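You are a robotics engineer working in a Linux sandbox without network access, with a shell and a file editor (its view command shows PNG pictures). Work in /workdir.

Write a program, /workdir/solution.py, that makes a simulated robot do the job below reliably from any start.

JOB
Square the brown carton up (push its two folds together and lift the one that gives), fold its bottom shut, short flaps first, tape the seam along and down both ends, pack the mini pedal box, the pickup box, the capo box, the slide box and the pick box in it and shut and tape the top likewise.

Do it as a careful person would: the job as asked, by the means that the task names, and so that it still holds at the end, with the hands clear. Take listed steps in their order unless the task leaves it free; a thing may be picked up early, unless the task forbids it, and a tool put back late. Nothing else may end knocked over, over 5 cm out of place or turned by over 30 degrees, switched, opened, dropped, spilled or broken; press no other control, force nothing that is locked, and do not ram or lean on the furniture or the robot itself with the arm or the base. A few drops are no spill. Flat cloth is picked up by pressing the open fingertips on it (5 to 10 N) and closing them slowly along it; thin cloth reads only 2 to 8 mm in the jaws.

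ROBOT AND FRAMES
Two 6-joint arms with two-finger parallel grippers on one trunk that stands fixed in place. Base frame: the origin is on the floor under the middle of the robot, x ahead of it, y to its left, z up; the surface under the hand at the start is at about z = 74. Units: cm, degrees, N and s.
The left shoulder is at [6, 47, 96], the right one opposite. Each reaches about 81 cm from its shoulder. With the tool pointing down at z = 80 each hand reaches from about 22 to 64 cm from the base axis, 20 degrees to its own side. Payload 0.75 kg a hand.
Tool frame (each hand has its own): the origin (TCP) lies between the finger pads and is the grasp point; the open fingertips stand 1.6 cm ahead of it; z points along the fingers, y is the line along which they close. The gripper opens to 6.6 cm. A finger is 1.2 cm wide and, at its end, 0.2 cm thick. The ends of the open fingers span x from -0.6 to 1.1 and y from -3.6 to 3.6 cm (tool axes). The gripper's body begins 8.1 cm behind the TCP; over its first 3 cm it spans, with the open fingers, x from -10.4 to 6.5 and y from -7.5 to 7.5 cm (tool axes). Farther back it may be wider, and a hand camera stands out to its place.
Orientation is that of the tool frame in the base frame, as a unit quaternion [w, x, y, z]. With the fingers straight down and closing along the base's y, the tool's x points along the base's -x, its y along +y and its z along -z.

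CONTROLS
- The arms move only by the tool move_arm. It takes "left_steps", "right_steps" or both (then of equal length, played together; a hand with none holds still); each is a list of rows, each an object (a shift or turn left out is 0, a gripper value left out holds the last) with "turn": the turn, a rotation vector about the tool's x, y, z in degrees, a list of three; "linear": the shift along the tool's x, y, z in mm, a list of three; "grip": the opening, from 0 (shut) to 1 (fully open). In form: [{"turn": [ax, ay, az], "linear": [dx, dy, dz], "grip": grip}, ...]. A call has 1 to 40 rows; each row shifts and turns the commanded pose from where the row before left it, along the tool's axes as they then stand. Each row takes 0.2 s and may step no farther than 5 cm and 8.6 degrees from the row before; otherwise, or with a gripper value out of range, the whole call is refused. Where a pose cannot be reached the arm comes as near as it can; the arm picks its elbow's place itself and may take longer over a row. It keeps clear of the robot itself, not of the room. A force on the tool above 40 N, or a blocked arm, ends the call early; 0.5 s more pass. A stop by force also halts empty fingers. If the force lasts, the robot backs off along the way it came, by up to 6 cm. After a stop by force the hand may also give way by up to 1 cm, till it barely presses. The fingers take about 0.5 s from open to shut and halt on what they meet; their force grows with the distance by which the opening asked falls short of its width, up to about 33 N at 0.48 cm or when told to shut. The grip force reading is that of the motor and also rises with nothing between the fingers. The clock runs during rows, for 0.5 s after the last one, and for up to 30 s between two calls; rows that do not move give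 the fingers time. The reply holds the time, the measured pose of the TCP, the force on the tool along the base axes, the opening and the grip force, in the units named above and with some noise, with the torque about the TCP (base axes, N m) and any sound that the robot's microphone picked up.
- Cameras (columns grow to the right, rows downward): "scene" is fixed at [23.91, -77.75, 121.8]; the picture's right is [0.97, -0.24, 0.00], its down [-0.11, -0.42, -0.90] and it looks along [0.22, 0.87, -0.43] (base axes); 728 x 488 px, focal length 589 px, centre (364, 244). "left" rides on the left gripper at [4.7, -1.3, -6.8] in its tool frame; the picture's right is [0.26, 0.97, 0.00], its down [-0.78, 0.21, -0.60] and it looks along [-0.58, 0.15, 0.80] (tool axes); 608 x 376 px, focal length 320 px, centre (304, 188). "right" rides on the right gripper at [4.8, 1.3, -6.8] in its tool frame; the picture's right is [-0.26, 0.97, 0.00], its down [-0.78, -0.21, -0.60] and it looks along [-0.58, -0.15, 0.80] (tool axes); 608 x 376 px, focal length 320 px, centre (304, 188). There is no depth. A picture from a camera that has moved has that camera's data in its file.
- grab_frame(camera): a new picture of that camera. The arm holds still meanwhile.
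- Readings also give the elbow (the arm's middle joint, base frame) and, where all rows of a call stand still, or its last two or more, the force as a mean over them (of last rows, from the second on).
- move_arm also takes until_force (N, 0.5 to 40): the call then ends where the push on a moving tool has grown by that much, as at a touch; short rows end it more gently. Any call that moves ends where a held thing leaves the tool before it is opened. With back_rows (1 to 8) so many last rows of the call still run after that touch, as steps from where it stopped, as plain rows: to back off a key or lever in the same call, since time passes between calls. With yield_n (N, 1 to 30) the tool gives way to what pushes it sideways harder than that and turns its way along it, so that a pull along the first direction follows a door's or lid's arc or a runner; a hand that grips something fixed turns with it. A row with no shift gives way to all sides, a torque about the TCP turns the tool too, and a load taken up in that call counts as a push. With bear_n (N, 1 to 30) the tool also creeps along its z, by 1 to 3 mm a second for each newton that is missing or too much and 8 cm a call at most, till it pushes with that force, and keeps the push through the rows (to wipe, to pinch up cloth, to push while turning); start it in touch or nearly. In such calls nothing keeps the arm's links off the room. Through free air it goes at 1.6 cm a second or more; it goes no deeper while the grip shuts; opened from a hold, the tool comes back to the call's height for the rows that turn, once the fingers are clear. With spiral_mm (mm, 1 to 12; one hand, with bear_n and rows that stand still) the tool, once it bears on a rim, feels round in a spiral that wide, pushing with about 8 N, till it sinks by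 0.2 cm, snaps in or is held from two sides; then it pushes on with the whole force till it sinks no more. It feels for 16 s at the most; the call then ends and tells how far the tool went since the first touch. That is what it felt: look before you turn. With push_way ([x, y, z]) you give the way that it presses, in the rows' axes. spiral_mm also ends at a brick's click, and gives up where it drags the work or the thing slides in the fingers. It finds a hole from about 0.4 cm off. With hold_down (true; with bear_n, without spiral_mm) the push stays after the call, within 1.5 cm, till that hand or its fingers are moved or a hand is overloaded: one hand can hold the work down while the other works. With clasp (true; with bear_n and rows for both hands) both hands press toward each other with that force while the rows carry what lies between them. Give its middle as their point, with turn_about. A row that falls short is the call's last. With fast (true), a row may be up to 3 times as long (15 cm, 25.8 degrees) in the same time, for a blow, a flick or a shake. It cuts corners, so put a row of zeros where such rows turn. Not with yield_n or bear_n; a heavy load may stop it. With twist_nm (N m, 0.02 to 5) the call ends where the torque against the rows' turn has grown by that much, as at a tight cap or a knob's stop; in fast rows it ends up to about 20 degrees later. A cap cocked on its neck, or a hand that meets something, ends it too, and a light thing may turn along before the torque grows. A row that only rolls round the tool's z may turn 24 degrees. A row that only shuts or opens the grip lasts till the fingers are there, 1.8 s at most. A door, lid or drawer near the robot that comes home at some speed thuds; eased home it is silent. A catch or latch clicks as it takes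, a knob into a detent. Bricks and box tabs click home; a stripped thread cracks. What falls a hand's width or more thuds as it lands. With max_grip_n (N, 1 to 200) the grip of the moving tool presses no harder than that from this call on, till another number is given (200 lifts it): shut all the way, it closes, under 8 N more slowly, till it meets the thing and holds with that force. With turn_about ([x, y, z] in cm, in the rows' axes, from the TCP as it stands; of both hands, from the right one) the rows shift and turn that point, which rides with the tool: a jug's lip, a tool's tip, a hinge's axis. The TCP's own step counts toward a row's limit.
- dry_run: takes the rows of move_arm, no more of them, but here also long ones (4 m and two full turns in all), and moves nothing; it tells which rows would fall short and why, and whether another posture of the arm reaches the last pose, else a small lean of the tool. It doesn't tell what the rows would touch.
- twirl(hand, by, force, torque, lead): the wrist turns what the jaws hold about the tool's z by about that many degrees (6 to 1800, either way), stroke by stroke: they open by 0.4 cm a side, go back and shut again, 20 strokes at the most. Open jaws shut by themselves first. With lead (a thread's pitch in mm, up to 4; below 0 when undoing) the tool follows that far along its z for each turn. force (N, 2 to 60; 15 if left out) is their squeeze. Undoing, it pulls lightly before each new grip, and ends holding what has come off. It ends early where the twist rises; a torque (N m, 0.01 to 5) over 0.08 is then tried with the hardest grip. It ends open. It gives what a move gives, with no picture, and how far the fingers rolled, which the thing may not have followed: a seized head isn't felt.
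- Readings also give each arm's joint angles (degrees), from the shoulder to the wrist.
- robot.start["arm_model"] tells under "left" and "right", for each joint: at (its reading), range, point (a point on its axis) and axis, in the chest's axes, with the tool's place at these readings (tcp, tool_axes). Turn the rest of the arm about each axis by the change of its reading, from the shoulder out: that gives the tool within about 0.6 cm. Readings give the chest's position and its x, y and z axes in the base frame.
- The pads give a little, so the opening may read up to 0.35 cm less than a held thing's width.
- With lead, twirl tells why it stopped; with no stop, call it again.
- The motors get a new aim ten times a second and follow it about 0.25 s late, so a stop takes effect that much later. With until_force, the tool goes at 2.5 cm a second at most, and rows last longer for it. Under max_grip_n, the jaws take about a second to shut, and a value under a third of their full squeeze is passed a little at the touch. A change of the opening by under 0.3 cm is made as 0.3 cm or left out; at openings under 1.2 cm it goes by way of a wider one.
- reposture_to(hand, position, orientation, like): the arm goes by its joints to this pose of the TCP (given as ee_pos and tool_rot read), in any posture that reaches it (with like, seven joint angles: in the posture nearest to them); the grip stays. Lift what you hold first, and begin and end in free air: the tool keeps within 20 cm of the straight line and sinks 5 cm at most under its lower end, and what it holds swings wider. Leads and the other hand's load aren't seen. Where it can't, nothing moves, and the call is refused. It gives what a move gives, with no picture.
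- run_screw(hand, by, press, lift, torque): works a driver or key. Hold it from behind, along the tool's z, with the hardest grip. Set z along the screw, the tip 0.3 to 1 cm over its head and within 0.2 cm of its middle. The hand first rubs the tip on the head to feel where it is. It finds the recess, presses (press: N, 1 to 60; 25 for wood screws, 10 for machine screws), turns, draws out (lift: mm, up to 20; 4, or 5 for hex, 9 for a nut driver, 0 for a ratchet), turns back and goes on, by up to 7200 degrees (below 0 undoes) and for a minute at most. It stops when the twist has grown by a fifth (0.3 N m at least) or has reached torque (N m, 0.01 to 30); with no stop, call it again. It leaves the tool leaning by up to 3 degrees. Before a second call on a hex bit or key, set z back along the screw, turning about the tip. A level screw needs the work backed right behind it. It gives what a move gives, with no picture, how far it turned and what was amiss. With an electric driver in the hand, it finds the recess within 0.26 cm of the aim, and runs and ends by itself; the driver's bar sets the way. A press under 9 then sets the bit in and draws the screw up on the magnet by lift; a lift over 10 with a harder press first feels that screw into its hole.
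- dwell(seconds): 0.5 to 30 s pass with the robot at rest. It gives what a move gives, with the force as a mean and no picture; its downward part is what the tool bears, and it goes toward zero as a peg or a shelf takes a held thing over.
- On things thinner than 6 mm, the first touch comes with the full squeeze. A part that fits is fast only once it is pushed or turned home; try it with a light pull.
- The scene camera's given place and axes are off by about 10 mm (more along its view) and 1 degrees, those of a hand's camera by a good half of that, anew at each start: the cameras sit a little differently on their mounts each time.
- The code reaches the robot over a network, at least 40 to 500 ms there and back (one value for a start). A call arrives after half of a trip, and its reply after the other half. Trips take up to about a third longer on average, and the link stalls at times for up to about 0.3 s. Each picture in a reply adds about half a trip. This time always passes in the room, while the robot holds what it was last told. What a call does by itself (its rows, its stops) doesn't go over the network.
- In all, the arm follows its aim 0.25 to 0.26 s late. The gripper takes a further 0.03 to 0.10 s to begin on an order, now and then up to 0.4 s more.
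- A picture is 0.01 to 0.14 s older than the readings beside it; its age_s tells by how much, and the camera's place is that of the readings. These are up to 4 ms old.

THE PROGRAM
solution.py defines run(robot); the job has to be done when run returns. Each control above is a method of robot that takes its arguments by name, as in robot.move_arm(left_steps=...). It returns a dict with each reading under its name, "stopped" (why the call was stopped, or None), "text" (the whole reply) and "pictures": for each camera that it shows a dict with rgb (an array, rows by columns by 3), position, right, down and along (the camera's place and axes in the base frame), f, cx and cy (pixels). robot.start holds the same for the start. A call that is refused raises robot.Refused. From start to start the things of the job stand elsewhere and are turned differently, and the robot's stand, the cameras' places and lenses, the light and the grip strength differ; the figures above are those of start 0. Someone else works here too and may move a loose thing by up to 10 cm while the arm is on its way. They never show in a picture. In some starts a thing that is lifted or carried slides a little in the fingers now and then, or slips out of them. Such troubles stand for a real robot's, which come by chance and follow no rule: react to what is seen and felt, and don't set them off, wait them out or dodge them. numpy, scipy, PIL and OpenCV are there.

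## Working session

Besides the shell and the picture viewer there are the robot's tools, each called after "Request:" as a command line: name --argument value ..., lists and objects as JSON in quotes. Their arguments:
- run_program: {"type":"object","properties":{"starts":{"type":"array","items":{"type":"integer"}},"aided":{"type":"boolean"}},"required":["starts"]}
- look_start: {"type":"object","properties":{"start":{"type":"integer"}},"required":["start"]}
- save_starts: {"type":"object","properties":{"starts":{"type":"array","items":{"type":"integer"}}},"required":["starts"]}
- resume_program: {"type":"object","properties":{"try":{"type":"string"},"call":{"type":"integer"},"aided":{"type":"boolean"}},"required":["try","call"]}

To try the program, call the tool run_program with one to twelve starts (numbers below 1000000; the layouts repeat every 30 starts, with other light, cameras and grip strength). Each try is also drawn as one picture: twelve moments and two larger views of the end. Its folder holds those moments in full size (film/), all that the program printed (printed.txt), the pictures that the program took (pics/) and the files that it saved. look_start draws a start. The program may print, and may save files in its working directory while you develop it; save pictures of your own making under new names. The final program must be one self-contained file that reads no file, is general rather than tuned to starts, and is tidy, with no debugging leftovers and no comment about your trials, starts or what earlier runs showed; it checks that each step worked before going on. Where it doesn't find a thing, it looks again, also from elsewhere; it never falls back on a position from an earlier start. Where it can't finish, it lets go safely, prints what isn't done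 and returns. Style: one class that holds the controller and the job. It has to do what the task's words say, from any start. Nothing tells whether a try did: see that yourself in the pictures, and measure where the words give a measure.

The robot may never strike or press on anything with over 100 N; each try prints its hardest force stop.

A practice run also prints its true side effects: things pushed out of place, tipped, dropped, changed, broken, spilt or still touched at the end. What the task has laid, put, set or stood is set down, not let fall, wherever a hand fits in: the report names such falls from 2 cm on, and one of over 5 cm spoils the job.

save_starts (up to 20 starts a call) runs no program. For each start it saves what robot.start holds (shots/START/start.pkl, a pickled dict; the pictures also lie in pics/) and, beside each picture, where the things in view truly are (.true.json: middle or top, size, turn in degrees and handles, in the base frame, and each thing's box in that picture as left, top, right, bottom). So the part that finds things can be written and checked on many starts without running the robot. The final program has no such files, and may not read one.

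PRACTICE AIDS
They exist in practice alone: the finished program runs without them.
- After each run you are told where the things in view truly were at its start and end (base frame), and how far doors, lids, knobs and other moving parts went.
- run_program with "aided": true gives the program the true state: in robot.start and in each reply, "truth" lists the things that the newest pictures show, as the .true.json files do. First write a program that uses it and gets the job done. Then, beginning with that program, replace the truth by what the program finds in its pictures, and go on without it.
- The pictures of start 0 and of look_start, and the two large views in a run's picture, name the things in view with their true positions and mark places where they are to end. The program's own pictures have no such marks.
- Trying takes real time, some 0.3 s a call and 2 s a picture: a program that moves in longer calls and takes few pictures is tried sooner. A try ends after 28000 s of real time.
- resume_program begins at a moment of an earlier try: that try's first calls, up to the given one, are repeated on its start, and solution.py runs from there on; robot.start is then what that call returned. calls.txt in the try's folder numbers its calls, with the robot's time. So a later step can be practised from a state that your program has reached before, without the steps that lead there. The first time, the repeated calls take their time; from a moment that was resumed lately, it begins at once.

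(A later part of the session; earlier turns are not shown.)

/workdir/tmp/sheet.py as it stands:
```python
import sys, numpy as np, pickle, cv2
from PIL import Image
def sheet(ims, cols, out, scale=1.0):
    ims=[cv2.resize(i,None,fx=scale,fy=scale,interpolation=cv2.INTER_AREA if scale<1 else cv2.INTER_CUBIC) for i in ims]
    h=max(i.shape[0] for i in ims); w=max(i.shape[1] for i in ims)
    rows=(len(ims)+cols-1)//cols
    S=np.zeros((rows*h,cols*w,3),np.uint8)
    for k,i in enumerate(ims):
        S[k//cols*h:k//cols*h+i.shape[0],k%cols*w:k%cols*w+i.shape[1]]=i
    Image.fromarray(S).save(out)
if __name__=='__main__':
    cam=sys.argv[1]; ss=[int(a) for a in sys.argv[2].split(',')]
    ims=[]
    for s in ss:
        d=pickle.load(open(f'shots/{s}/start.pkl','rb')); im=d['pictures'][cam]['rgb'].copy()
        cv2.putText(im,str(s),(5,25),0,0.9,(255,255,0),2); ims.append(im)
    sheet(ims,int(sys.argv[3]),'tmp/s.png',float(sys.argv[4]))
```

View /workdir/tmp/s.png

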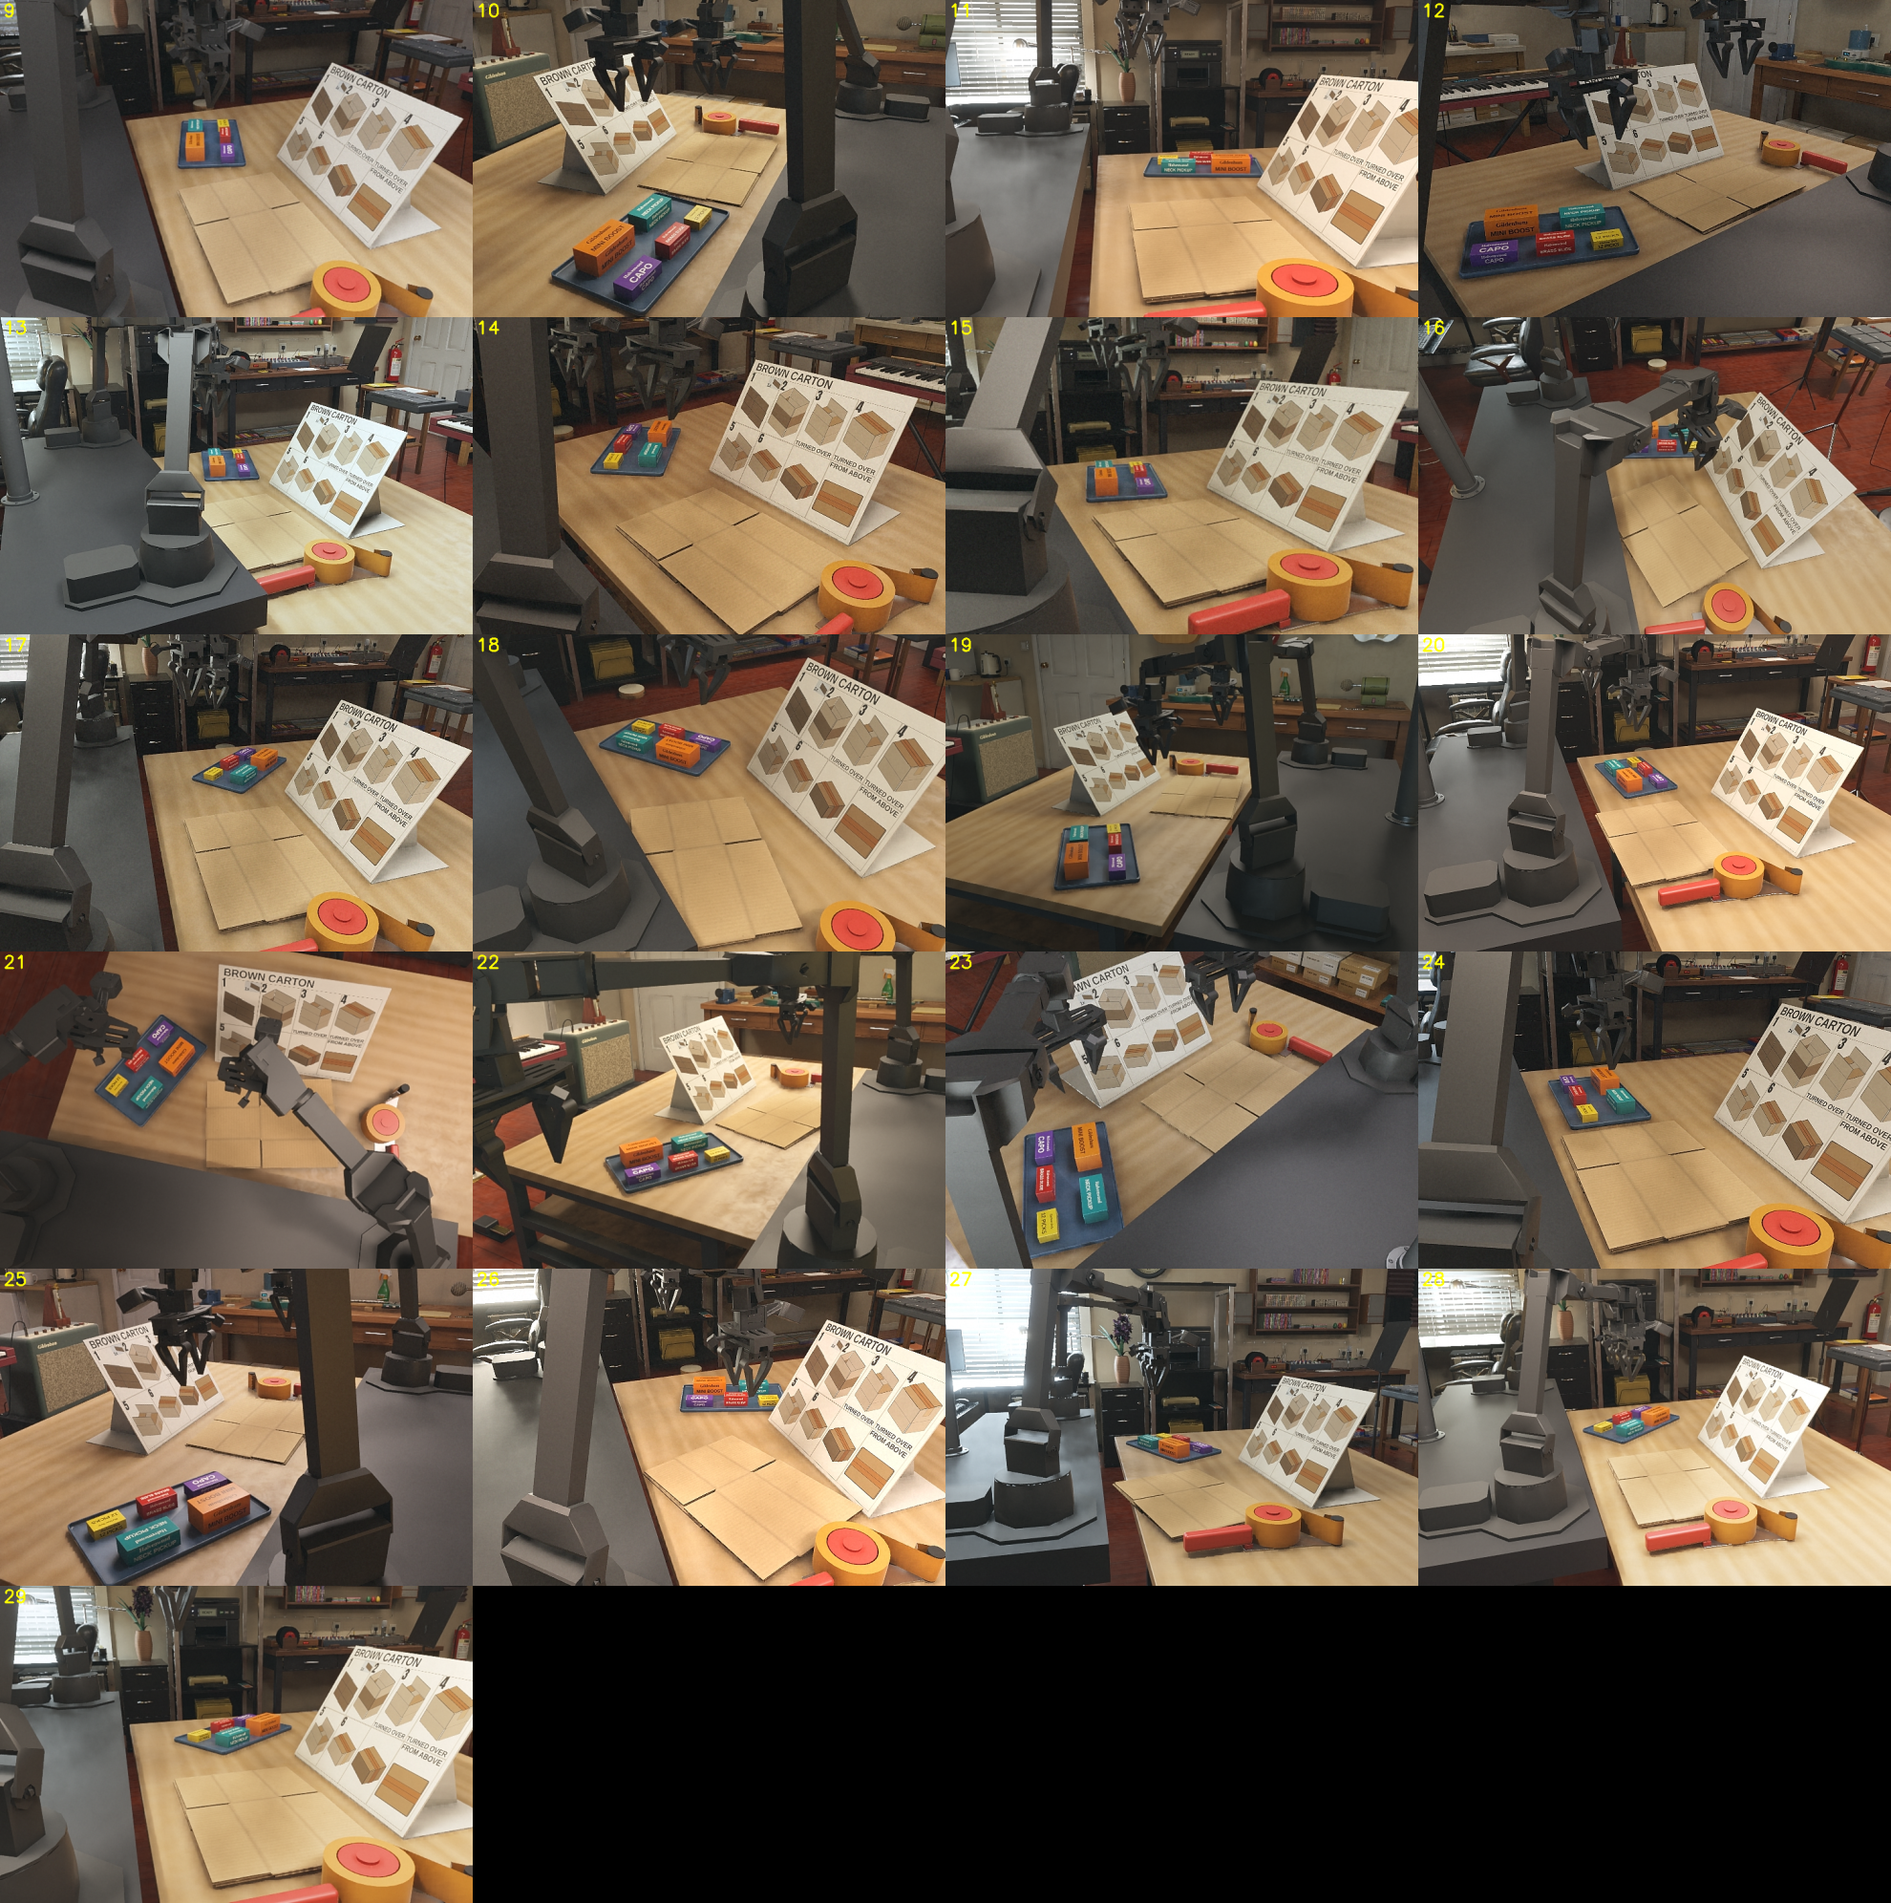

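```bash
cd /workdir; python3 - <<'E'
import json,pickle
names=set()
for s in range(30):
    T={}
    for c in ('scene','left','right'):
        for t in json.load(open(f'shots/{s}/pics/000_{c}.true.json'))['things']:
            T[t['name']]=t
    names|=set(T)
    d=pickle.load(open(f'shots/{s}/start.pkl','rb'))
    c=T.get('brown carton',{}); i=T.get('brown carton inside',{})
    print(s, 'carton',c.get('centre'),c.get('size'),c.get('yaw'),'inside',i.get('top'),i.get('size'), 'cam',d['pictures']['scene']['position'], d['left_ee_pos'],d['right_ee_pos'])
    print('    ',[(k,T[k].get('centre'),T[k].get('size'),T[k].get('yaw')) for k in T if 'carton' not in k and k not in('pickup box','capo box','slide box','pick box')], T.get('brown carton left wall',{}).get('pivot'), T.get('brown carton left wall',{}).get('axis'))
print(names)
E
```

```text
0 carton [43.8, -6.6, 74.2] [22.0, 10.1, 0.4] -98.0 inside [39.4, -6.0, 82.3] [20.8, 14.8] cam [ 23.91 -77.75 121.8 ] [35.4, 22.25, 102.29] [33.81, -10.33, 98.92]
     [('mini pedal box', [48.1, 26.8, 76.6], [10.2, 5.2, 4.4], -7.0)] [43.1, -11.6, 74.9] [-0.99, 0.14, 0.0]
1 carton None None None inside [37.8, -13.5, 82.3] [20.8, 14.8] cam [ 18.48 -74.95 133.07] [29.74, 74.25, 96.56] [27.11, -10.24, 107.35]
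     [('mini pedal box', [52.8, 34.1, 76.6], [10.2, 5.2, 4.4], -14.0)] [43.3, -17.3, 74.9] [-0.97, -0.23, 0.0]
2 carton [40.0, -14.0, 74.2] [22.0, 10.1, 0.4] -90.0 inside [35.5, -14.0, 82.3] [20.8, 14.8] cam [ 14.33 -86.48 109.08] [43.04, 24.77, 98.34] [33.05, -12.75, 100.55]
     [('mini pedal box', [45.1, 31.9, 76.6], [10.2, 5.2, 4.4], -38.0), ('blue order tray', [47.9, 23.8, 74.6], [19.0, 32.0, 1.2], -128.0)] [40.0, -19.0, 74.9] [-1.0, 0.0, 0.0]
3 carton [46.4, -13.6, 74.2] [22.0, 10.1, 0.4] -95.0 inside [42.0, -13.2, 82.3] [20.8, 14.8] cam [-24.94  47.22 118.77] [39.24, 25.3, 100.13] [33.66, -11.02, 99.57]
     [('mini pedal box', [57.1, 21.0, 76.6], [10.2, 5.2, 4.4], -179.0), ('blue order tray', [49.8, 25.5, 74.6], [19.0, 32.0, 1.2], 91.0)] [46.0, -18.5, 74.9] [-1.0, 0.09, 0.0]
4 carton None None None inside [33.5, -13.9, 82.3] [20.8, 14.8] cam [ 28.15 -87.14 124.23] [38.13, 17.24, 99.28] [39.81, -12.71, 97.15]
     [('mini pedal box', [53.7, 16.9, 76.6], [10.2, 5.2, 4.4], 96.0)] [39.5, -17.0, 74.9] [-0.94, -0.35, 0.0]
5 carton None None None inside [37.3, -1.4, 82.3] [20.8, 14.8] cam [ 10.95 -74.27 119.09] [42.78, 32.64, 103.13] [34.92, -5.56, 97.1]
     [('mini pedal box', [35.1, 27.7, 76.6], [10.2, 5.2, 4.4], 12.0)] [41.4, -6.7, 74.9] [-1.0, 0.07, 0.0]
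6 carton [39.5, -16.4, 74.2] [22.0, 10.1, 0.4] -109.0 inside [35.3, -15.0, 82.3] [20.8, 14.8] cam [  4.52 -83.38 126.08] [32.36, 14.36, 101.51] [33.49, -11.52, 105.14]
     [('mini pedal box', [51.7, 14.4, 76.6], [10.2, 5.2, 4.4], -170.0), ('blue order tray', [43.7, 17.6, 74.6], [19.0, 32.0, 1.2], 100.0)] [37.9, -21.2, 74.9] [-0.95, 0.32, 0.0]
7 carton [42.1, -12.0, 74.2] [22.0, 10.1, 0.4] -101.0 inside [37.7, -11.1, 82.3] [20.8, 14.8] cam [ -12.94 -108.53  133.03] [36.26, 20.84, 98.75] [27.96, -7.71, 105.8]
     [('mini pedal box', [40.3, 27.0, 76.6], [10.2, 5.2, 4.4], -11.0), ('blue order tray', [46.5, 21.1, 74.6], [19.0, 32.0, 1.2], -101.0)] [41.2, -16.9, 74.9] [-0.98, 0.19, 0.0]
8 carton None None None inside [30.5, -4.0, 82.3] [20.8, 14.8] cam [-28.64 -52.8  122.24] [37.71, 39.65, 99.5] [28.79, -3.29, 105.18]
     [('mini pedal box', [32.4, 26.2, 76.6], [10.2, 5.2, 4.4], 76.0), ('blue order tray', [38.6, 32.1, 74.6], [19.0, 32.0, 1.2], -14.0)] [35.0, -9.0, 74.9] [-1.0, 0.0, 0.0]
9 carton [40.0, -14.0, 74.2] [22.0, 10.1, 0.4] -90.0 inside [35.5, -14.0, 82.3] [20.8, 14.8] cam [ 11.1  -81.29 126.4 ] [36.52, 20.38, 101.55] [32.16, -14.88, 102.56]
     [('mini pedal box', [36.6, 14.9, 76.6], [10.2, 5.2, 4.4], 74.0), ('blue order tray', [43.0, 20.6, 74.6], [19.0, 32.0, 1.2], -16.0)] [40.0, -19.0, 74.9] [-1.0, 0.0, 0.0]
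10 carton [38.6, -4.2, 74.2] [22.0, 10.1, 0.4] -89.0 inside [34.2, -4.3, 82.3] [20.8, 14.8] cam [  3.48  80.55 120.62] [39.62, 24.73, 102.31] [35.32, -1.97, 98.76]
     [('mini pedal box', [42.4, 32.3, 76.6], [10.2, 5.2, 4.4], -95.0), ('blue order tray', [37.2, 25.5, 74.6], [19.0, 32.0, 1.2], 175.0)] [38.7, -9.2, 74.9] [-1.0, -0.02, 0.0]
11 carton [40.0, -9.0, 74.2] [22.0, 10.1, 0.4] -90.0 inside [35.5, -9.0, 82.3] [20.8, 14.8] cam [ 23.09 -83.28 103.98] [35.22, 22.61, 104.96] [28.5, -5.51, 106.35]
     [('mini pedal box', [55.7, 23.6, 76.6], [10.2, 5.2, 4.4], 168.0), ('blue order tray', [49.7, 29.6, 74.6], [19.0, 32.0, 1.2], 78.0)] [40.0, -14.0, 74.9] [-1.0, 0.0, 0.0]
12 carton [42.4, -23.2, 74.2] [22.0, 10.1, 0.4] -91.0 inside [37.9, -23.1, 82.3] [20.8, 14.8] cam [-24.78  49.1  122.  ] [34.13, 9.37, 98.59] [34.64, -23.49, 106.46]
     [('mini pedal box', [54.3, 17.9, 76.6], [10.2, 5.2, 4.4], -114.0), ('blue order tray', [47.2, 13.2, 74.6], [19.0, 32.0, 1.2], 156.0)] [42.3, -28.2, 74.9] [-1.0, 0.02, 0.0]
13 carton [35.0, -14.0, 74.2] [22.0, 10.1, 0.4] -90.0 inside [30.5, -14.0, 82.3] [20.8, 14.8] cam [ -11.31 -112.71  128.15] [31.73, 15.83, 105.97] [28.45, -5.5, 103.38]
     [('mini pedal box', [41.5, 22.2, 76.6], [10.2, 5.2, 4.4], 72.0), ('blue order tray', [48.1, 27.6, 74.6], [19.0, 32.0, 1.2], -18.0)] [35.0, -19.0, 74.9] [-1.0, 0.0, 0.0]
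14 carton [45.0, -19.0, 74.2] [22.0, 10.1, 0.4] -90.0 inside [40.5, -19.0, 82.3] [20.8, 14.8] cam [ -0.52 -77.16 123.24] [38.22, 16.92, 98.91] [36.8, -19.97, 102.18]
     [('mini pedal box', [64.8, 24.6, 76.6], [10.2, 5.2, 4.4], -134.0), ('blue order tray', [56.5, 22.6, 74.6], [19.0, 32.0, 1.2], 136.0)] [45.0, -24.0, 74.9] [-1.0, 0.0, 0.0]
15 carton None None None inside [35.5, -4.0, 82.3] [20.8, 14.8] cam [  8.39 -76.86 106.17] [38.72, 32.86, 105.28] [35.34, -1.88, 100.14]
     [('mini pedal box', [35.2, 24.3, 76.6], [10.2, 5.2, 4.4], 76.0), ('blue order tray', [41.4, 30.1, 74.6], [19.0, 32.0, 1.2], -14.0)] [40.0, -9.0, 74.9] [-1.0, 0.0, 0.0]
16 carton None None None inside [25.8, -14.2, 82.3] [20.8, 14.8] cam [ 14.23 -70.81 147.42] [31.94, 72.3, 99.65] [37.83, -17.73, 98.53]
     [('mini pedal box', [35.8, 25.4, 76.6], [10.2, 5.2, 4.4], -12.0)] [31.4, -17.8, 74.9] [-0.96, -0.27, 0.0]
17 carton None None None inside [35.5, -9.0, 82.3] [20.8, 14.8] cam [ 17.03 -76.89 122.3 ] [42.13, 29.52, 97.37] [28.55, -5.25, 107.08]
     [('mini pedal box', [59.8, 30.9, 76.6], [10.2, 5.2, 4.4], -138.0), ('blue order tray', [51.4, 29.5, 74.6], [19.0, 32.0, 1.2], 132.0)] [40.0, -14.0, 74.9] [-1.0, 0.0, 0.0]
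18 carton None None None inside [27.5, -29.3, 82.3] [20.8, 14.8] cam [  1.17 -94.41 134.92] [39.27, 60.94, 93.73] [33.44, -30.64, 105.61]
     [('mini pedal box', [41.1, -1.5, 76.6], [10.2, 5.2, 4.4], 124.0)] [30.3, -35.4, 74.9] [-0.96, 0.29, 0.0]
19 carton [39.0, -16.0, 74.2] [22.0, 10.1, 0.4] -82.0 inside [34.6, -16.6, 82.3] [20.8, 14.8] cam [ -3.27 112.01 126.6 ] [36.94, 19.59, 99.79] [28.08, -7.14, 105.11]
     [('mini pedal box', [52.1, 34.7, 76.6], [10.2, 5.2, 4.4], -60.0), ('blue order tray', [51.7, 26.2, 74.6], [19.0, 32.0, 1.2], -150.0)] [39.6, -21.0, 74.9] [-0.99, -0.13, 0.0]
20 carton [36.5, -13.8, 74.2] [22.0, 10.1, 0.4] -88.0 inside [32.0, -13.9, 82.3] [20.8, 14.8] cam [   6.19 -115.78  132.73] [26.63, 11.61, 108.0] [33.36, -12.01, 103.49]
     [('mini pedal box', [37.7, 13.5, 76.6], [10.2, 5.2, 4.4], 98.0)] [36.7, -18.8, 74.9] [-1.0, -0.04, 0.0]
21 carton None None None inside [29.6, -3.4, 82.3] [20.8, 14.8] cam [ 13.38  -4.38 173.11] [38.32, 27.67, 104.15] [35.19, -3.97, 102.72]
     [('mini pedal box', [49.6, 20.9, 76.6], [10.2, 5.2, 4.4], 154.0), ('blue order tray', [45.1, 28.1, 74.6], [19.0, 32.0, 1.2], 64.0)] [35.0, -7.4, 74.9] [-0.98, -0.21, 0.0]
22 carton [38.9, -19.7, 74.2] [22.0, 10.1, 0.4] -106.0 inside [34.6, -18.5, 82.3] [20.8, 14.8] cam [ -3.66  99.57 129.74] [35.04, 69.03, 105.55] [31.56, -16.0, 103.54]
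     [('mini pedal box', [61.2, 15.9, 76.6], [10.2, 5.2, 4.4], -124.0)] [37.5, -24.5, 74.9] [-0.96, 0.28, 0.0]
23 carton [35.0, -14.0, 74.2] [22.0, 10.1, 0.4] -90.0 inside [30.5, -14.0, 82.3] [20.8, 14.8] cam [-17.89  46.81 147.71] [37.56, 18.43, 100.81] [27.68, -8.61, 106.48]
     [('mini pedal box', [43.4, 16.4, 76.6], [10.2, 5.2, 4.4], 149.0), ('blue order tray', [39.6, 24.0, 74.6], [19.0, 32.0, 1.2], 59.0)] [35.0, -19.0, 74.9] [-1.0, 0.0, 0.0]
24 carton [35.8, -1.5, 74.2] [22.0, 10.1, 0.4] -91.0 inside [31.3, -1.4, 82.3] [20.8, 14.8] cam [  7.4  -74.53 115.61] [36.05, 36.42, 105.01] [28.72, -3.12, 95.03]
     [('mini pedal box', [40.1, 35.3, 76.6], [10.2, 5.2, 4.4], -91.0)] [35.7, -6.5, 74.9] [-1.0, 0.02, 0.0]
25 carton [40.0, -14.0, 74.2] [22.0, 10.1, 0.4] -90.0 inside [35.5, -14.0, 82.3] [20.8, 14.8] cam [  1.38  79.42 120.68] [37.55, 18.36, 100.6] [27.99, -7.55, 105.26]
     [('mini pedal box', [31.3, 21.1, 76.6], [10.2, 5.2, 4.4], 61.0), ('blue order tray', [38.8, 25.2, 74.6], [19.0, 32.0, 1.2], -29.0)] [40.0, -19.0, 74.9] [-1.0, 0.0, 0.0]
26 carton None None None inside [31.8, -11.7, 82.3] [20.8, 14.8] cam [ 11.41 -76.49 123.98] [34.22, 24.07, 103.88] [38.98, -14.97, 97.05]
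     [('mini pedal box', [48.7, 33.0, 76.6], [10.2, 5.2, 4.4], -19.0)] [37.6, -15.0, 74.9] [-0.95, -0.32, 0.0]
27 carton None None None inside [32.0, -16.3, 82.3] [20.8, 14.8] cam [  15.89 -122.58  114.68] [35.41, 22.34, 101.17] [32.63, -13.71, 101.27]
     [('mini pedal box', [42.8, 16.2, 76.6], [10.2, 5.2, 4.4], 117.0), ('blue order tray', [43.6, 24.7, 74.6], [19.0, 32.0, 1.2], 27.0)] [37.6, -20.0, 74.9] [-0.97, -0.25, 0.0]
28 carton [40.0, -19.0, 74.2] [22.0, 10.1, 0.4] -90.0 inside [35.5, -19.0, 82.3] [20.8, 14.8] cam [   8.34 -123.81  126.05] [33.77, 10.74, 99.09] [33.28, -12.08, 100.22]
     [('mini pedal box', [49.9, 19.6, 76.6], [10.2, 5.2, 4.4], -144.0), ('blue order tray', [41.4, 19.1, 74.6], [19.0, 32.0, 1.2], 126.0)] [40.0, -24.0, 74.9] [-1.0, 0.0, 0.0]
29 carton [40.0, -9.0, 74.2] [22.0, 10.1, 0.4] -90.0 inside [35.5, -9.0, 82.3] [20.8, 14.8] cam [ 17.08 -81.28 109.01] [32.2, 26.75, 107.83] [27.95, -7.6, 106.87]
     [('mini pedal box', [57.8, 31.6, 76.6], [10.2, 5.2, 4.4], -146.0), ('blue order tray', [49.3, 31.4, 74.6], [19.0, 32.0, 1.2], 124.0)] [40.0, -14.0, 74.9] [-1.0, 0.0, 0.0]
{'brown carton left bottom flap', 'brown carton left top flap', 'pick box', 'brown carton back top flap', 'brown carton left wall', 'carton leaflet', 'brown carton right wall', 'brown carton right top flap', 'brown carton back wall', 'brown carton', 'brown carton front top flap', 'pickup box', 'capo box', 'brown carton back bottom flap', 'brown carton right bottom flap', 'blue order tray', 'brown carton front bottom flap', 'brown carton inside', 'mini pedal box', 'slide box'}
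```

Request:
look_start --start 20

```text
time_s: 0.0
left_ee_pos: [26.63, 11.61, 108.0]
left_tool_rot: [-0.003, 0.0, 1.0, 0.005]
left_wrist_force: [0.4, 0.3, 0.1]
left_ft_torque: [-0.03, 0.0, 0.03]
left_grip_width: 6.6
left_finger_force: 0.1
left_joint angles: [59.8, 10.7, 0.0, 72.4, 0.0, 97.6, 59.7]
left_elbow: [11.69, 37.1, 124.41]
right_ee_pos: [33.36, -12.01, 103.49]
right_tool_rot: [-0.004, -0.001, 1.0, -0.003]
right_wrist_force: [0.1, -0.2, -1.1]
right_ft_torque: [-0.02, 0.09, -0.01]
right_grip_width: 6.6
right_finger_force: 0.0
right_joint angles: [52.0, 17.3, 0.0, 71.5, 0.1, 91.7, 51.8]
right_elbow: [15.01, -35.49, 122.88]
chest position: [-0.0, 0.0, 95.99]
chest axes: [[1.0, 0.0, 0.0], [0.0, 1.0, 0.0], [0.0, 0.0, 1.0]]
pictures: runs/003_start20/pics/000_scene.png, runs/003_start20/pics/000_right.png, runs/003_start20/pics/000_left.png
```

```bash
cd /workdir; cat > solution.py <<'E'
import numpy as np, json, pickle
from scipy.spatial.transform import Rotation as Rot

def Rq(q): return Rot.from_quat([q[1],q[2],q[3],q[0]])
def frame(z, y):
    z=np.array(z,float); z/=np.linalg.norm(z); y=np.array(y,float); y-=z*(y@z); y/=np.linalg.norm(y)
    return Rot.from_matrix(np.c_[np.cross(y,z),y,z])
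def run(robot):
    r=robot.start
    print([m for m in dir(robot) if not m.startswith('_')])
    cmd={h:(np.array(r[h+'_ee_pos']),Rq(r[h+'_tool_rot'])) for h in('left','right')}
    def go(h,p,R):
        p0,R0=cmd[h]; p=np.array(p,float)
        rv=(R0.inv()*R).as_rotvec()
        n=int(max(1,np.ceil(np.linalg.norm(p-p0)/3),np.ceil(np.degrees(np.linalg.norm(rv))/7)))
        rows=[];Rc=R0
        for i in range(n):
            rows.append({'linear':list(Rc.inv().apply((p-p0)/n)*10),'turn':list(np.degrees(rv/n))})
            Rc=Rc*Rot.from_rotvec(rv/n)
        o=robot.move_arm(**{h+'_steps':rows}); cmd[h]=(p,R)
        print('goal',p,'got',o[h+'_ee_pos'],'rot err',np.degrees((R.inv()*Rq(o[h+'_tool_rot'])).as_rotvec()).round(1),list(o['pictures']))
        return o
    o=go('right',[38,-10,105],frame([0.3,0,-1],[0,1,0])); print(o['text']); print(o.keys())
    o=robot.grab_frame(camera='right'); print(o['text']); print(o.keys())
    o=go('right',[48,-8,98],frame([0.3,0,-1],[0,1,0]));robot.grab_frame(camera='right')
    o=go('right',[50,-20,95],frame([0.3,0,-1],[0,1,0]));robot.grab_frame(camera='right')
    o=go('right',[40,-15,105],frame([-0.6,0,-1],[0,1,0]));robot.grab_frame(camera='right')
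    o=go('right',[38,-42,100],frame([-0.4,0,-1],[0,1,0]));o=robot.grab_frame(camera='right')
    print(o.get('truth'))
    o=go('right',[42,-45,90],frame([-0.4,0,-1],[0,1,0]));o=robot.grab_frame(camera='right')
    o=go('right',[50,-45,90],frame([-0.4,0,-1],[0,1,0]));o=robot.grab_frame(camera='right')
    print(o.get('truth'))
    print(robot.dry_run(right_steps=[{'linear':[0,0,100]},{'linear':[-600,0,0]}]))
E
```

```text
(no output)
```

Request:
run_program --starts '[0]' --aided true

```text
start 0: the program ran to its end; ended at 14 s after 15 calls; force stops 0; side effects: none; picture: runs/004_start0/film.png
truly, at the start (base frame, cm): brown carton middle [43.8, -6.6, 74.2], turned -98.0 degrees; mini pedal box middle [48.1, 26.8, 76.6], turned -7.0 degrees; brown carton inside top [39.4, -6.0, 82.3], turned -98.0 degrees; pickup box middle [62.0, 25.0, 76.0], turned -7.0 degrees; capo box middle [44.0, 18.0, 75.6], turned -9.0 degrees; slide box middle [54.7, 16.7, 76.0], turned -9.0 degrees; pick box middle [64.4, 15.5, 75.4], turned -6.0 degrees; brown carton front bottom flap middle [34.8, -5.3, 74.2], turned to 0.0 degrees (shut 90.0, open 0.0); brown carton left bottom flap middle [35.6, -2.4, 74.8], turned to 0.0 degrees (shut 90.0, open 0.0); brown carton back bottom flap middle [32.5, -21.2, 75.1], turned to 0.0 degrees (shut 90.0, open 0.0); brown carton left wall middle [44.2, -3.7, 74.8], turned to 2.0 degrees (shut 90.0, open 0.0); brown carton back wall middle [41.5, -22.5, 75.1], turned to 178.0 degrees (shut 90.0, open 0.0); brown carton right bottom flap middle [32.4, -24.2, 74.5], turned to -0.0 degrees (shut 90.0, open 0.0); brown carton right wall middle [41.1, -25.5, 74.5], turned to 2.0 degrees (shut 90.0, open 0.0);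 brown carton left top flap middle [52.9, -4.9, 74.8], turned to 0.0 degrees (shut 90.0, open 0.0); brown carton front top flap middle [52.9, -8.0, 74.2], turned to 0.0 degrees (shut 90.0, open 0.0)
truly, at the end (base frame, cm): brown carton middle [43.8, -6.6, 74.2], turned -98.0 degrees; mini pedal box middle [48.1, 26.8, 76.6], turned -7.0 degrees; brown carton inside top [39.4, -6.0, 82.3], turned -98.0 degrees; pickup box middle [62.0, 25.0, 76.0], turned -7.0 degrees; capo box middle [44.0, 18.0, 75.6], turned -9.0 degrees; slide box middle [54.7, 16.7, 76.0], turned -9.0 degrees; pick box middle [64.4, 15.5, 75.4], turned -6.0 degrees; red tape gun middle [43.3, -41.7, 76.9], turned -13.0 degrees; brown carton right top flap middle [49.8, -26.7, 74.5], turned to -0.0 degrees (shut 90.0, open 0.0); brown carton back top flap middle [50.6, -23.8, 75.1], turned to 0.0 degrees (shut 90.0, open 0.0); brown carton right wall middle [41.1, -25.5, 74.5], turned to 2.0 degrees (shut 90.0, open 0.0); brown carton back wall middle [41.5, -22.5, 75.1], turned to 178.0 degrees (shut 90.0, open 0.0); brown carton right bottom flap middle [32.4, -24.2, 74.5], turned to -0.0 degrees (shut 90.0, open 0.0); blue order tray middle [54.7, 21.3, 74.6], turned -97.0 degrees; brown carton back bottom flap middle [32.5, -21.2, 75.1], turned to 0.0 degrees (shut 90.0, open 0.0); brown carton left bottom flap middle [35.6, -2.4, 74.8], turned to 0.0 degrees (shut 90.0, open 0.0)
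truly, parts that move: brown carton front bottom flap turns from 90 (shut) to 0 (open) degrees: 0 at the start, 0 to 0 on the way, 0 at the end; brown carton left bottom flap turns from 90 (shut) to 0 (open) degrees: 0 at the start, 0 to 0 on the way, 0 at the end; brown carton back bottom flap turns from 90 (shut) to 0 (open) degrees: 0 at the start, 0 to 0 on the way, 0 at the end; brown carton left wall turns from 90 (shut) to 0 (open) degrees: 2 at the start, 2 to 2 on the way, 2 at the end; brown carton back wall turns from 90 (shut) to 0 (open) degrees: 178 at the start, 178 to 178 on the way, 178 at the end; brown carton right bottom flap turns from 90 (shut) to 0 (open) degrees: -0 at the start, -0 to -0 on the way, -0 at the end; brown carton right wall turns from 90 (shut) to 0 (open) degrees: 2 at the start, 2 to 2 on the way, 2 at the end; brown carton left top flap turns from 90 (shut) to 0 (open) degrees: 0 at the start, 0 to 0 on the way, 0 at the end
6], 'size': [10.2, 5.2, 4.4], 'yaw': -7.0, 'tilt': 0, 'foot_top_z': [74.4, 78.8]}, {'name': 'brown carton inside', 'top': [39.4, -6.0, 82.3], 'size': [20.8, 14.8], 'yaw': -98.0}, {'name': 'pickup box', 'centre': [62.0, 25.0, 76.0], 'size': [9.2, 4.6, 3.2], 'yaw': -7.0, 'tilt': 0, 'foot_top_z': [74.4, 77.6]}, {'name': 'capo box', 'centre': [44.0, 18.0, 75.6], 'size': [8.0, 3.8, 2.4], 'yaw': -9.0, 'tilt': 0, 'foot_top_z': [74.4, 76.8]}, {'name': 'slide box', 'centre': [54.7, 16.7, 76.0], 'size': [7.0, 3.2, 3.2], 'yaw': -9.0, 'tilt': 0, 'foot_top_z': [74.4, 77.6]}, {'name': 'pick box', 'centre': [64.4, 15.5, 75.4], 'size': [5.8, 3.6, 2.0], 'yaw': -6.0, 'tilt': 0, 'foot_top_z': [74.4, 76.4]}, {'name': 'red tape gun', 'centre': [43.3, -41.7, 76.9], 'size': [30.7, 12.5, 5.8], 'yaw': -13.0, 'tilt': 0, 'foot_top_z':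 [74.0, 79.8], 'handles': [[33.8, -41.2, 76.9]]}, {'name': 'brown carton right top flap', 'centre': [49.8, -26.7, 74.5], 'handles': [[52.9, -27.2, 74.5]], 'moves': 'turns', 'axis': [-0.14, -0.99, 0.03], 'pivot': [45.7, -26.1, 74.5], 'now': -0.0, 'shut_open': [90.0, 0.0]}, {'name': 'brown carton back top flap', 'centre': [50.6, -23.8, 75.1], 'handles': [[53.8, -24.2, 75.1]], 'moves': 'turns', 'axis': [0.14, 0.99, 0.0], 'pivot': [46.5, -23.2, 75.1], 'now': 0.0, 'shut_open': [90.0, 0.0]}, {'name': 'brown carton right wall', 'centre': [41.1, -25.5, 74.5], 'moves': 'turns', 'axis': [-0.99, 0.14, 0.0], 'pivot': [42.2, -17.5, 74.3], 'now': 2.0, 'shut_open': [90.0, 0.0]}, {'name': 'brown carton back wall', 'centre': [41.5, -22.5, 75.1], 'moves': 'turns', 'axis': [-0.99, 0.14, 0.0], 'pivot': [40.0, -33.4, 74.9], 'now': 178.0, 'shut_open': [90.0, 0.0]}, {'name': 'brown carton right bottom flap', 'centre': [32.4, -24.2, 74.5], 'handles': [[29.6, -21.2, 74.4]], 'moves': 'turns', 'axis': [0.14, 0.99, -0.03], 'pivot': [36.5, -24.8, 74.5], 'now': -0.0, 'shut_open': [90.0, 0.0]}, {'name': 'blue order tray', 'centre': [54.7, 21.3, 74.6], 'size': [19.0, 32.0, 1.2], 'yaw': -97.0, 'tilt': 0, 'foot_top_z': [74.0, 75.2]}, {'name': 'brown carton back bottom flap', 'centre': [32.5, -21.2, 75.1], 'handles': [[28.8, -24.2, 75.1]], 'moves': 'turns', 'axis': [-0.14, -0.99, 0.0], 'pivot': [36.5, -21.8, 75.1], 'now': 0.0, 'shut_open': [90.0, 0.0]}, {'name': 'brown carton left bottom flap', 'centre': [35.6, -2.4, 74.8], 'handles': [[32.0, -4.5, 74.9]], 'moves': 'turns', 'axis': [-0.14, -0.99, 0.03], 'pivot': [39.6, -3.0, 74.8], 'now': 0.0, 'shut_open': [90.0, 0.0]}], 'pictures': {}}
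```

```bash
cd /workdir; ls runs/004_start0 runs/004_start0/*/; cut -c1-700 runs/004_start0/printed.txt; cat runs/004_start0/calls.txt
```

```text
runs/004_start0:
calls.txt
film
film.png
pics
printed.txt
solution.py

runs/004_start0/film/:
00_0s.png
01_0s.png
02_5s.png
03_5s.png
04_5s.png
05_5s.png
06_10s.png
07_10s.png
08_10s.png
09_10s.png
10_14s.png
11_14s.png

runs/004_start0/pics/:
000_left.json
000_left.png
000_right.json
000_right.png
000_scene.json
000_scene.png
002_right.json
002_right.png
004_right.json
004_right.png
007_right.json
007_right.png
009_right.json
009_right.png
012_right.json
012_right.png
014_right.json
014_right.png
016_right.json
016_right.png
['Refused', 'start']
goal [ 38. -10. 105.] got [37.96, -10.07, 103.52] rot err [ 1.8  1.9 -0.5] []
time_s: 1.2
left_ee_pos: [35.41, 22.24, 102.29]
left_tool_rot: [-0.004, 0.0, 1.0, 0.003]
left_wrist_force: [-1.3, 0.6, -0.9]
left_ft_torque: [-0.04, 0.01, -0.02]
left_grip_width: 6.59
left_finger_force: 0.0
left_joint angles: [40.0, 5.5, 0.0, 90.3, 0.1, 84.9, 40.0]
left_elbow: [12.72, 41.29, 125.31]
right_ee_pos: [37.96, -10.07, 103.52]
right_tool_rot: [0.129, -0.002, 0.992, -0.016]
right_wrist_force: [0.3, 0.5, -5.1]
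right_ft_torque: [-0.16, 0.22, -0.02]
right_grip_width: 6.59
right_finger_force: 0.1
right_joint angles: [54.4, 20.7, 0.0, 67.8, -13.1, 84.5, 54.6]
right_elbow: [15.4, -33.89, 122.0]
right joints allow a turn about the tool's z of: [120.0, -230.0]
chest position: [-0.02, -0.0, 96.0]
chest axes: [[1.0, 0.0, 0.0], [0.0, 1.0, 0.0], [0.0, 0.0, 1.0]]
dict_keys(['stopped', 'text', 'time_s', 'left_ee_pos', 'left_tool_rot', 'left_wrist_force', 'left_ft_torque', 'left_grip_width', 'left_finger_force', 'left_joint angles', 'left_elbow', 'right_ee_pos', 'right_tool_rot', 'right_wrist_force', 'right_ft_torque', 'right_grip_width', 'right_finger_force', 'right_joint angles', 'right_elbow', "right joints allow a turn about the tool's z of", 'chest position', 'chest axes', 'truth', 'pictures'])
taken
dict_keys(['stopped', 'text', 'taken', 'truth', 'pictures'])
goal [48. -8. 98.] got [47.74, -8.1, 98.44] rot err [-0.2  0.   0.1] []
goal [ 50. -20.  95.] got [49.97, -19.85, 93.66] rot err [ 0.8  1.6 -0.1] []
goal [ 40. -15. 105.] got [41.09, -15.79, 104.21] rot err [-0.6 -5.8  0.1] []
goal [ 38. -42. 100.] got [39.53, -42.3, 97.91] rot err [-1.  -3.7 -0.1] []
[{'name': 'brown carton', 'centre': [43.8, -6.6, 74.2], 'size': [22.0, 10.1, 0.4], 'yaw': -98.0, 'tilt': 0, 'foot_top_z': [74.0, 74.3]}, {'name': 'mini pedal box', 'centre': [48.1, 26.8, 76.6], 'size': [10.2, 5.2, 4.4], 'yaw': -7.0, 'tilt': 0, 'foot_top_z': [74.4, 78.8]}, {'name': 'brown carton inside', 'top': [39.4, -6.0, 82.3], 'size': [20.8, 14.8], 'yaw': -98.0}, {'name': 'pickup box', 'centre': [62.0, 25.0, 76.0], 'size': [9.2, 4.6, 3.2], 'yaw': -7.0, 'tilt': 0, 'foot_top_z': [74.4, 77.6]}, {'name': 'capo box', 'centre': [44.0, 18.0, 75.6], 'size': [8.0, 3.8, 2.4], 'yaw': -9.0, 'tilt': 0, 'foot_top_z': [74.4, 76.8]}, {'name': 'slide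 box', 'centre': [54.7, 16.7, 76.0], 'size': [7.0, 3.2, 
goal [ 42. -45.  90.] got [43.93, -45.26, 89.27] rot err [-1.1 -4.9 -0.1] []
goal [ 50. -45.  90.] got [52.02, -45.27, 89.88] rot err [-1.2 -5.2 -0.4] []
[{'name': 'brown carton', 'centre': [43.8, -6.6, 74.2], 'size': [22.0, 10.1, 0.4], 'yaw': -98.0, 'tilt': 0, 'foot_top_z': [74.0, 74.3]}, {'name': 'mini pedal box', 'centre': [48.1, 26.8, 76.6], 'size': [10.2, 5.2, 4.4], 'yaw': -7.0, 'tilt': 0, 'foot_top_z': [74.4, 78.8]}, {'name': 'brown carton inside', 'top': [39.4, -6.0, 82.3], 'size': [20.8, 14.8], 'yaw': -98.0}, {'name': 'pickup box', 'centre': [62.0, 25.0, 76.0], 'size': [9.2, 4.6, 3.2], 'yaw': -7.0, 'tilt': 0, 'foot_top_z': [74.4, 77.6]}, {'name': 'capo box', 'centre': [44.0, 18.0, 75.6], 'size': [8.0, 3.8, 2.4], 'yaw': -9.0, 'tilt': 0, 'foot_top_z': [74.4, 76.8]}, {'name': 'slide box', 'centre': [54.7, 16.7, 76.0], 'size': [7.0, 3.2, 
{'stopped': None, 'text': 'right hand would fall short: row 2 (row 2: joint 2 at its end (1 is at the shoulder); short by 48.8 cm and 0.0 degrees; no clear posture reaches the last pose from here)', 'right hand would fall short': 'row 2 (row 2: joint 2 at its end (1 is at the shoulder); short by 48.8 cm and 0.0 degrees; no clear posture reaches the last pose from here)', 'truth': [{'name': 'brown carton', 'centre': [43.8, -6.6, 74.2], 'size': [22.0, 10.1, 0.4], 'yaw': -98.0, 'tilt': 0, 'foot_top_z': [74.0, 74.3]}, {'name': 'mini pedal box', 'centre': [48.1, 26.8, 76.6], 'size': [10.2, 5.2, 4.4], 'yaw': -7.0, 'tilt': 0, 'foot_top_z': [74.4, 78.8]}, {'name': 'brown carton inside', 'top': [39.4
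1 1.2 s move_arm
2 1.4 s grab_frame
3 3.1 s move_arm
4 3.3 s grab_frame
5 5.0 s move_arm
6 5.2 s grab_frame
7 7.3 s move_arm
8 7.5 s grab_frame
9 10.3 s move_arm
10 10.4 s grab_frame
11 12.0 s move_arm
12 12.1 s grab_frame
13 13.5 s move_arm
14 13.7 s grab_frame
15 13.9 s dry_run
```

View /workdir/runs/004_start0/film.png

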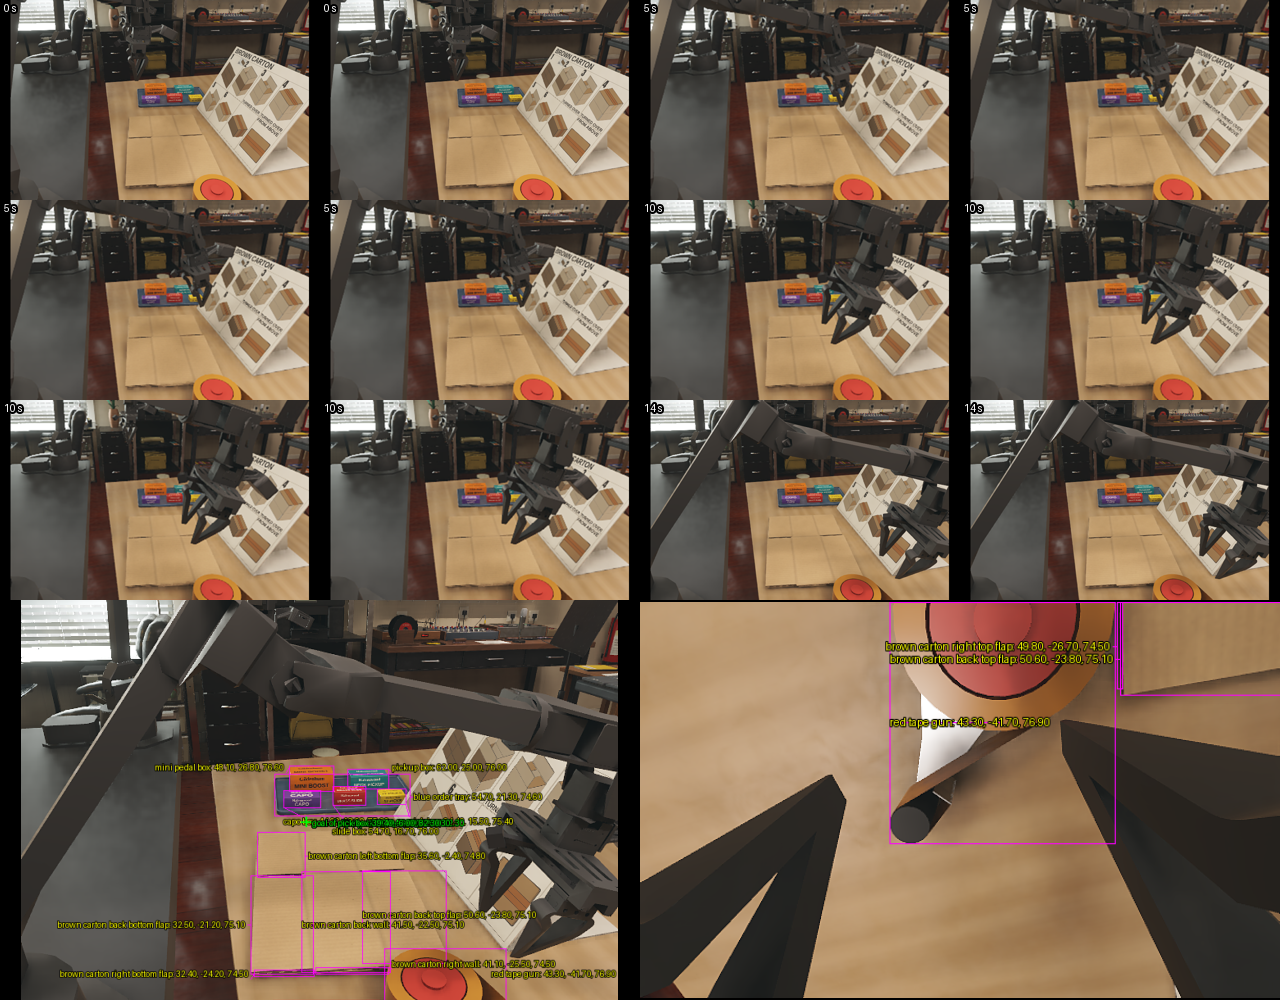

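```bash
cd /workdir; cat > tmp/v.py <<'E'
import sys, glob, numpy as np, cv2, os
from PIL import Image
sys.path.insert(0,'/workdir/tmp')
from sheet import sheet
cols=int(sys.argv[1]); sc=float(sys.argv[2]); fs=sys.argv[3:]
ims=[]
for f in fs:
    im=np.array(Image.open(f).convert('RGB')); cv2.putText(im,os.path.basename(f)[:-4],(5,20),0,0.6,(255,255,0),2); ims.append(im)
sheet(ims,cols,'/workdir/tmp/s.png',sc)
E
python3 tmp/v.py 2 1.5 runs/004_start0/pics/0{02,04,07,09,12,14}_right.png
```

```text
(no output)
```

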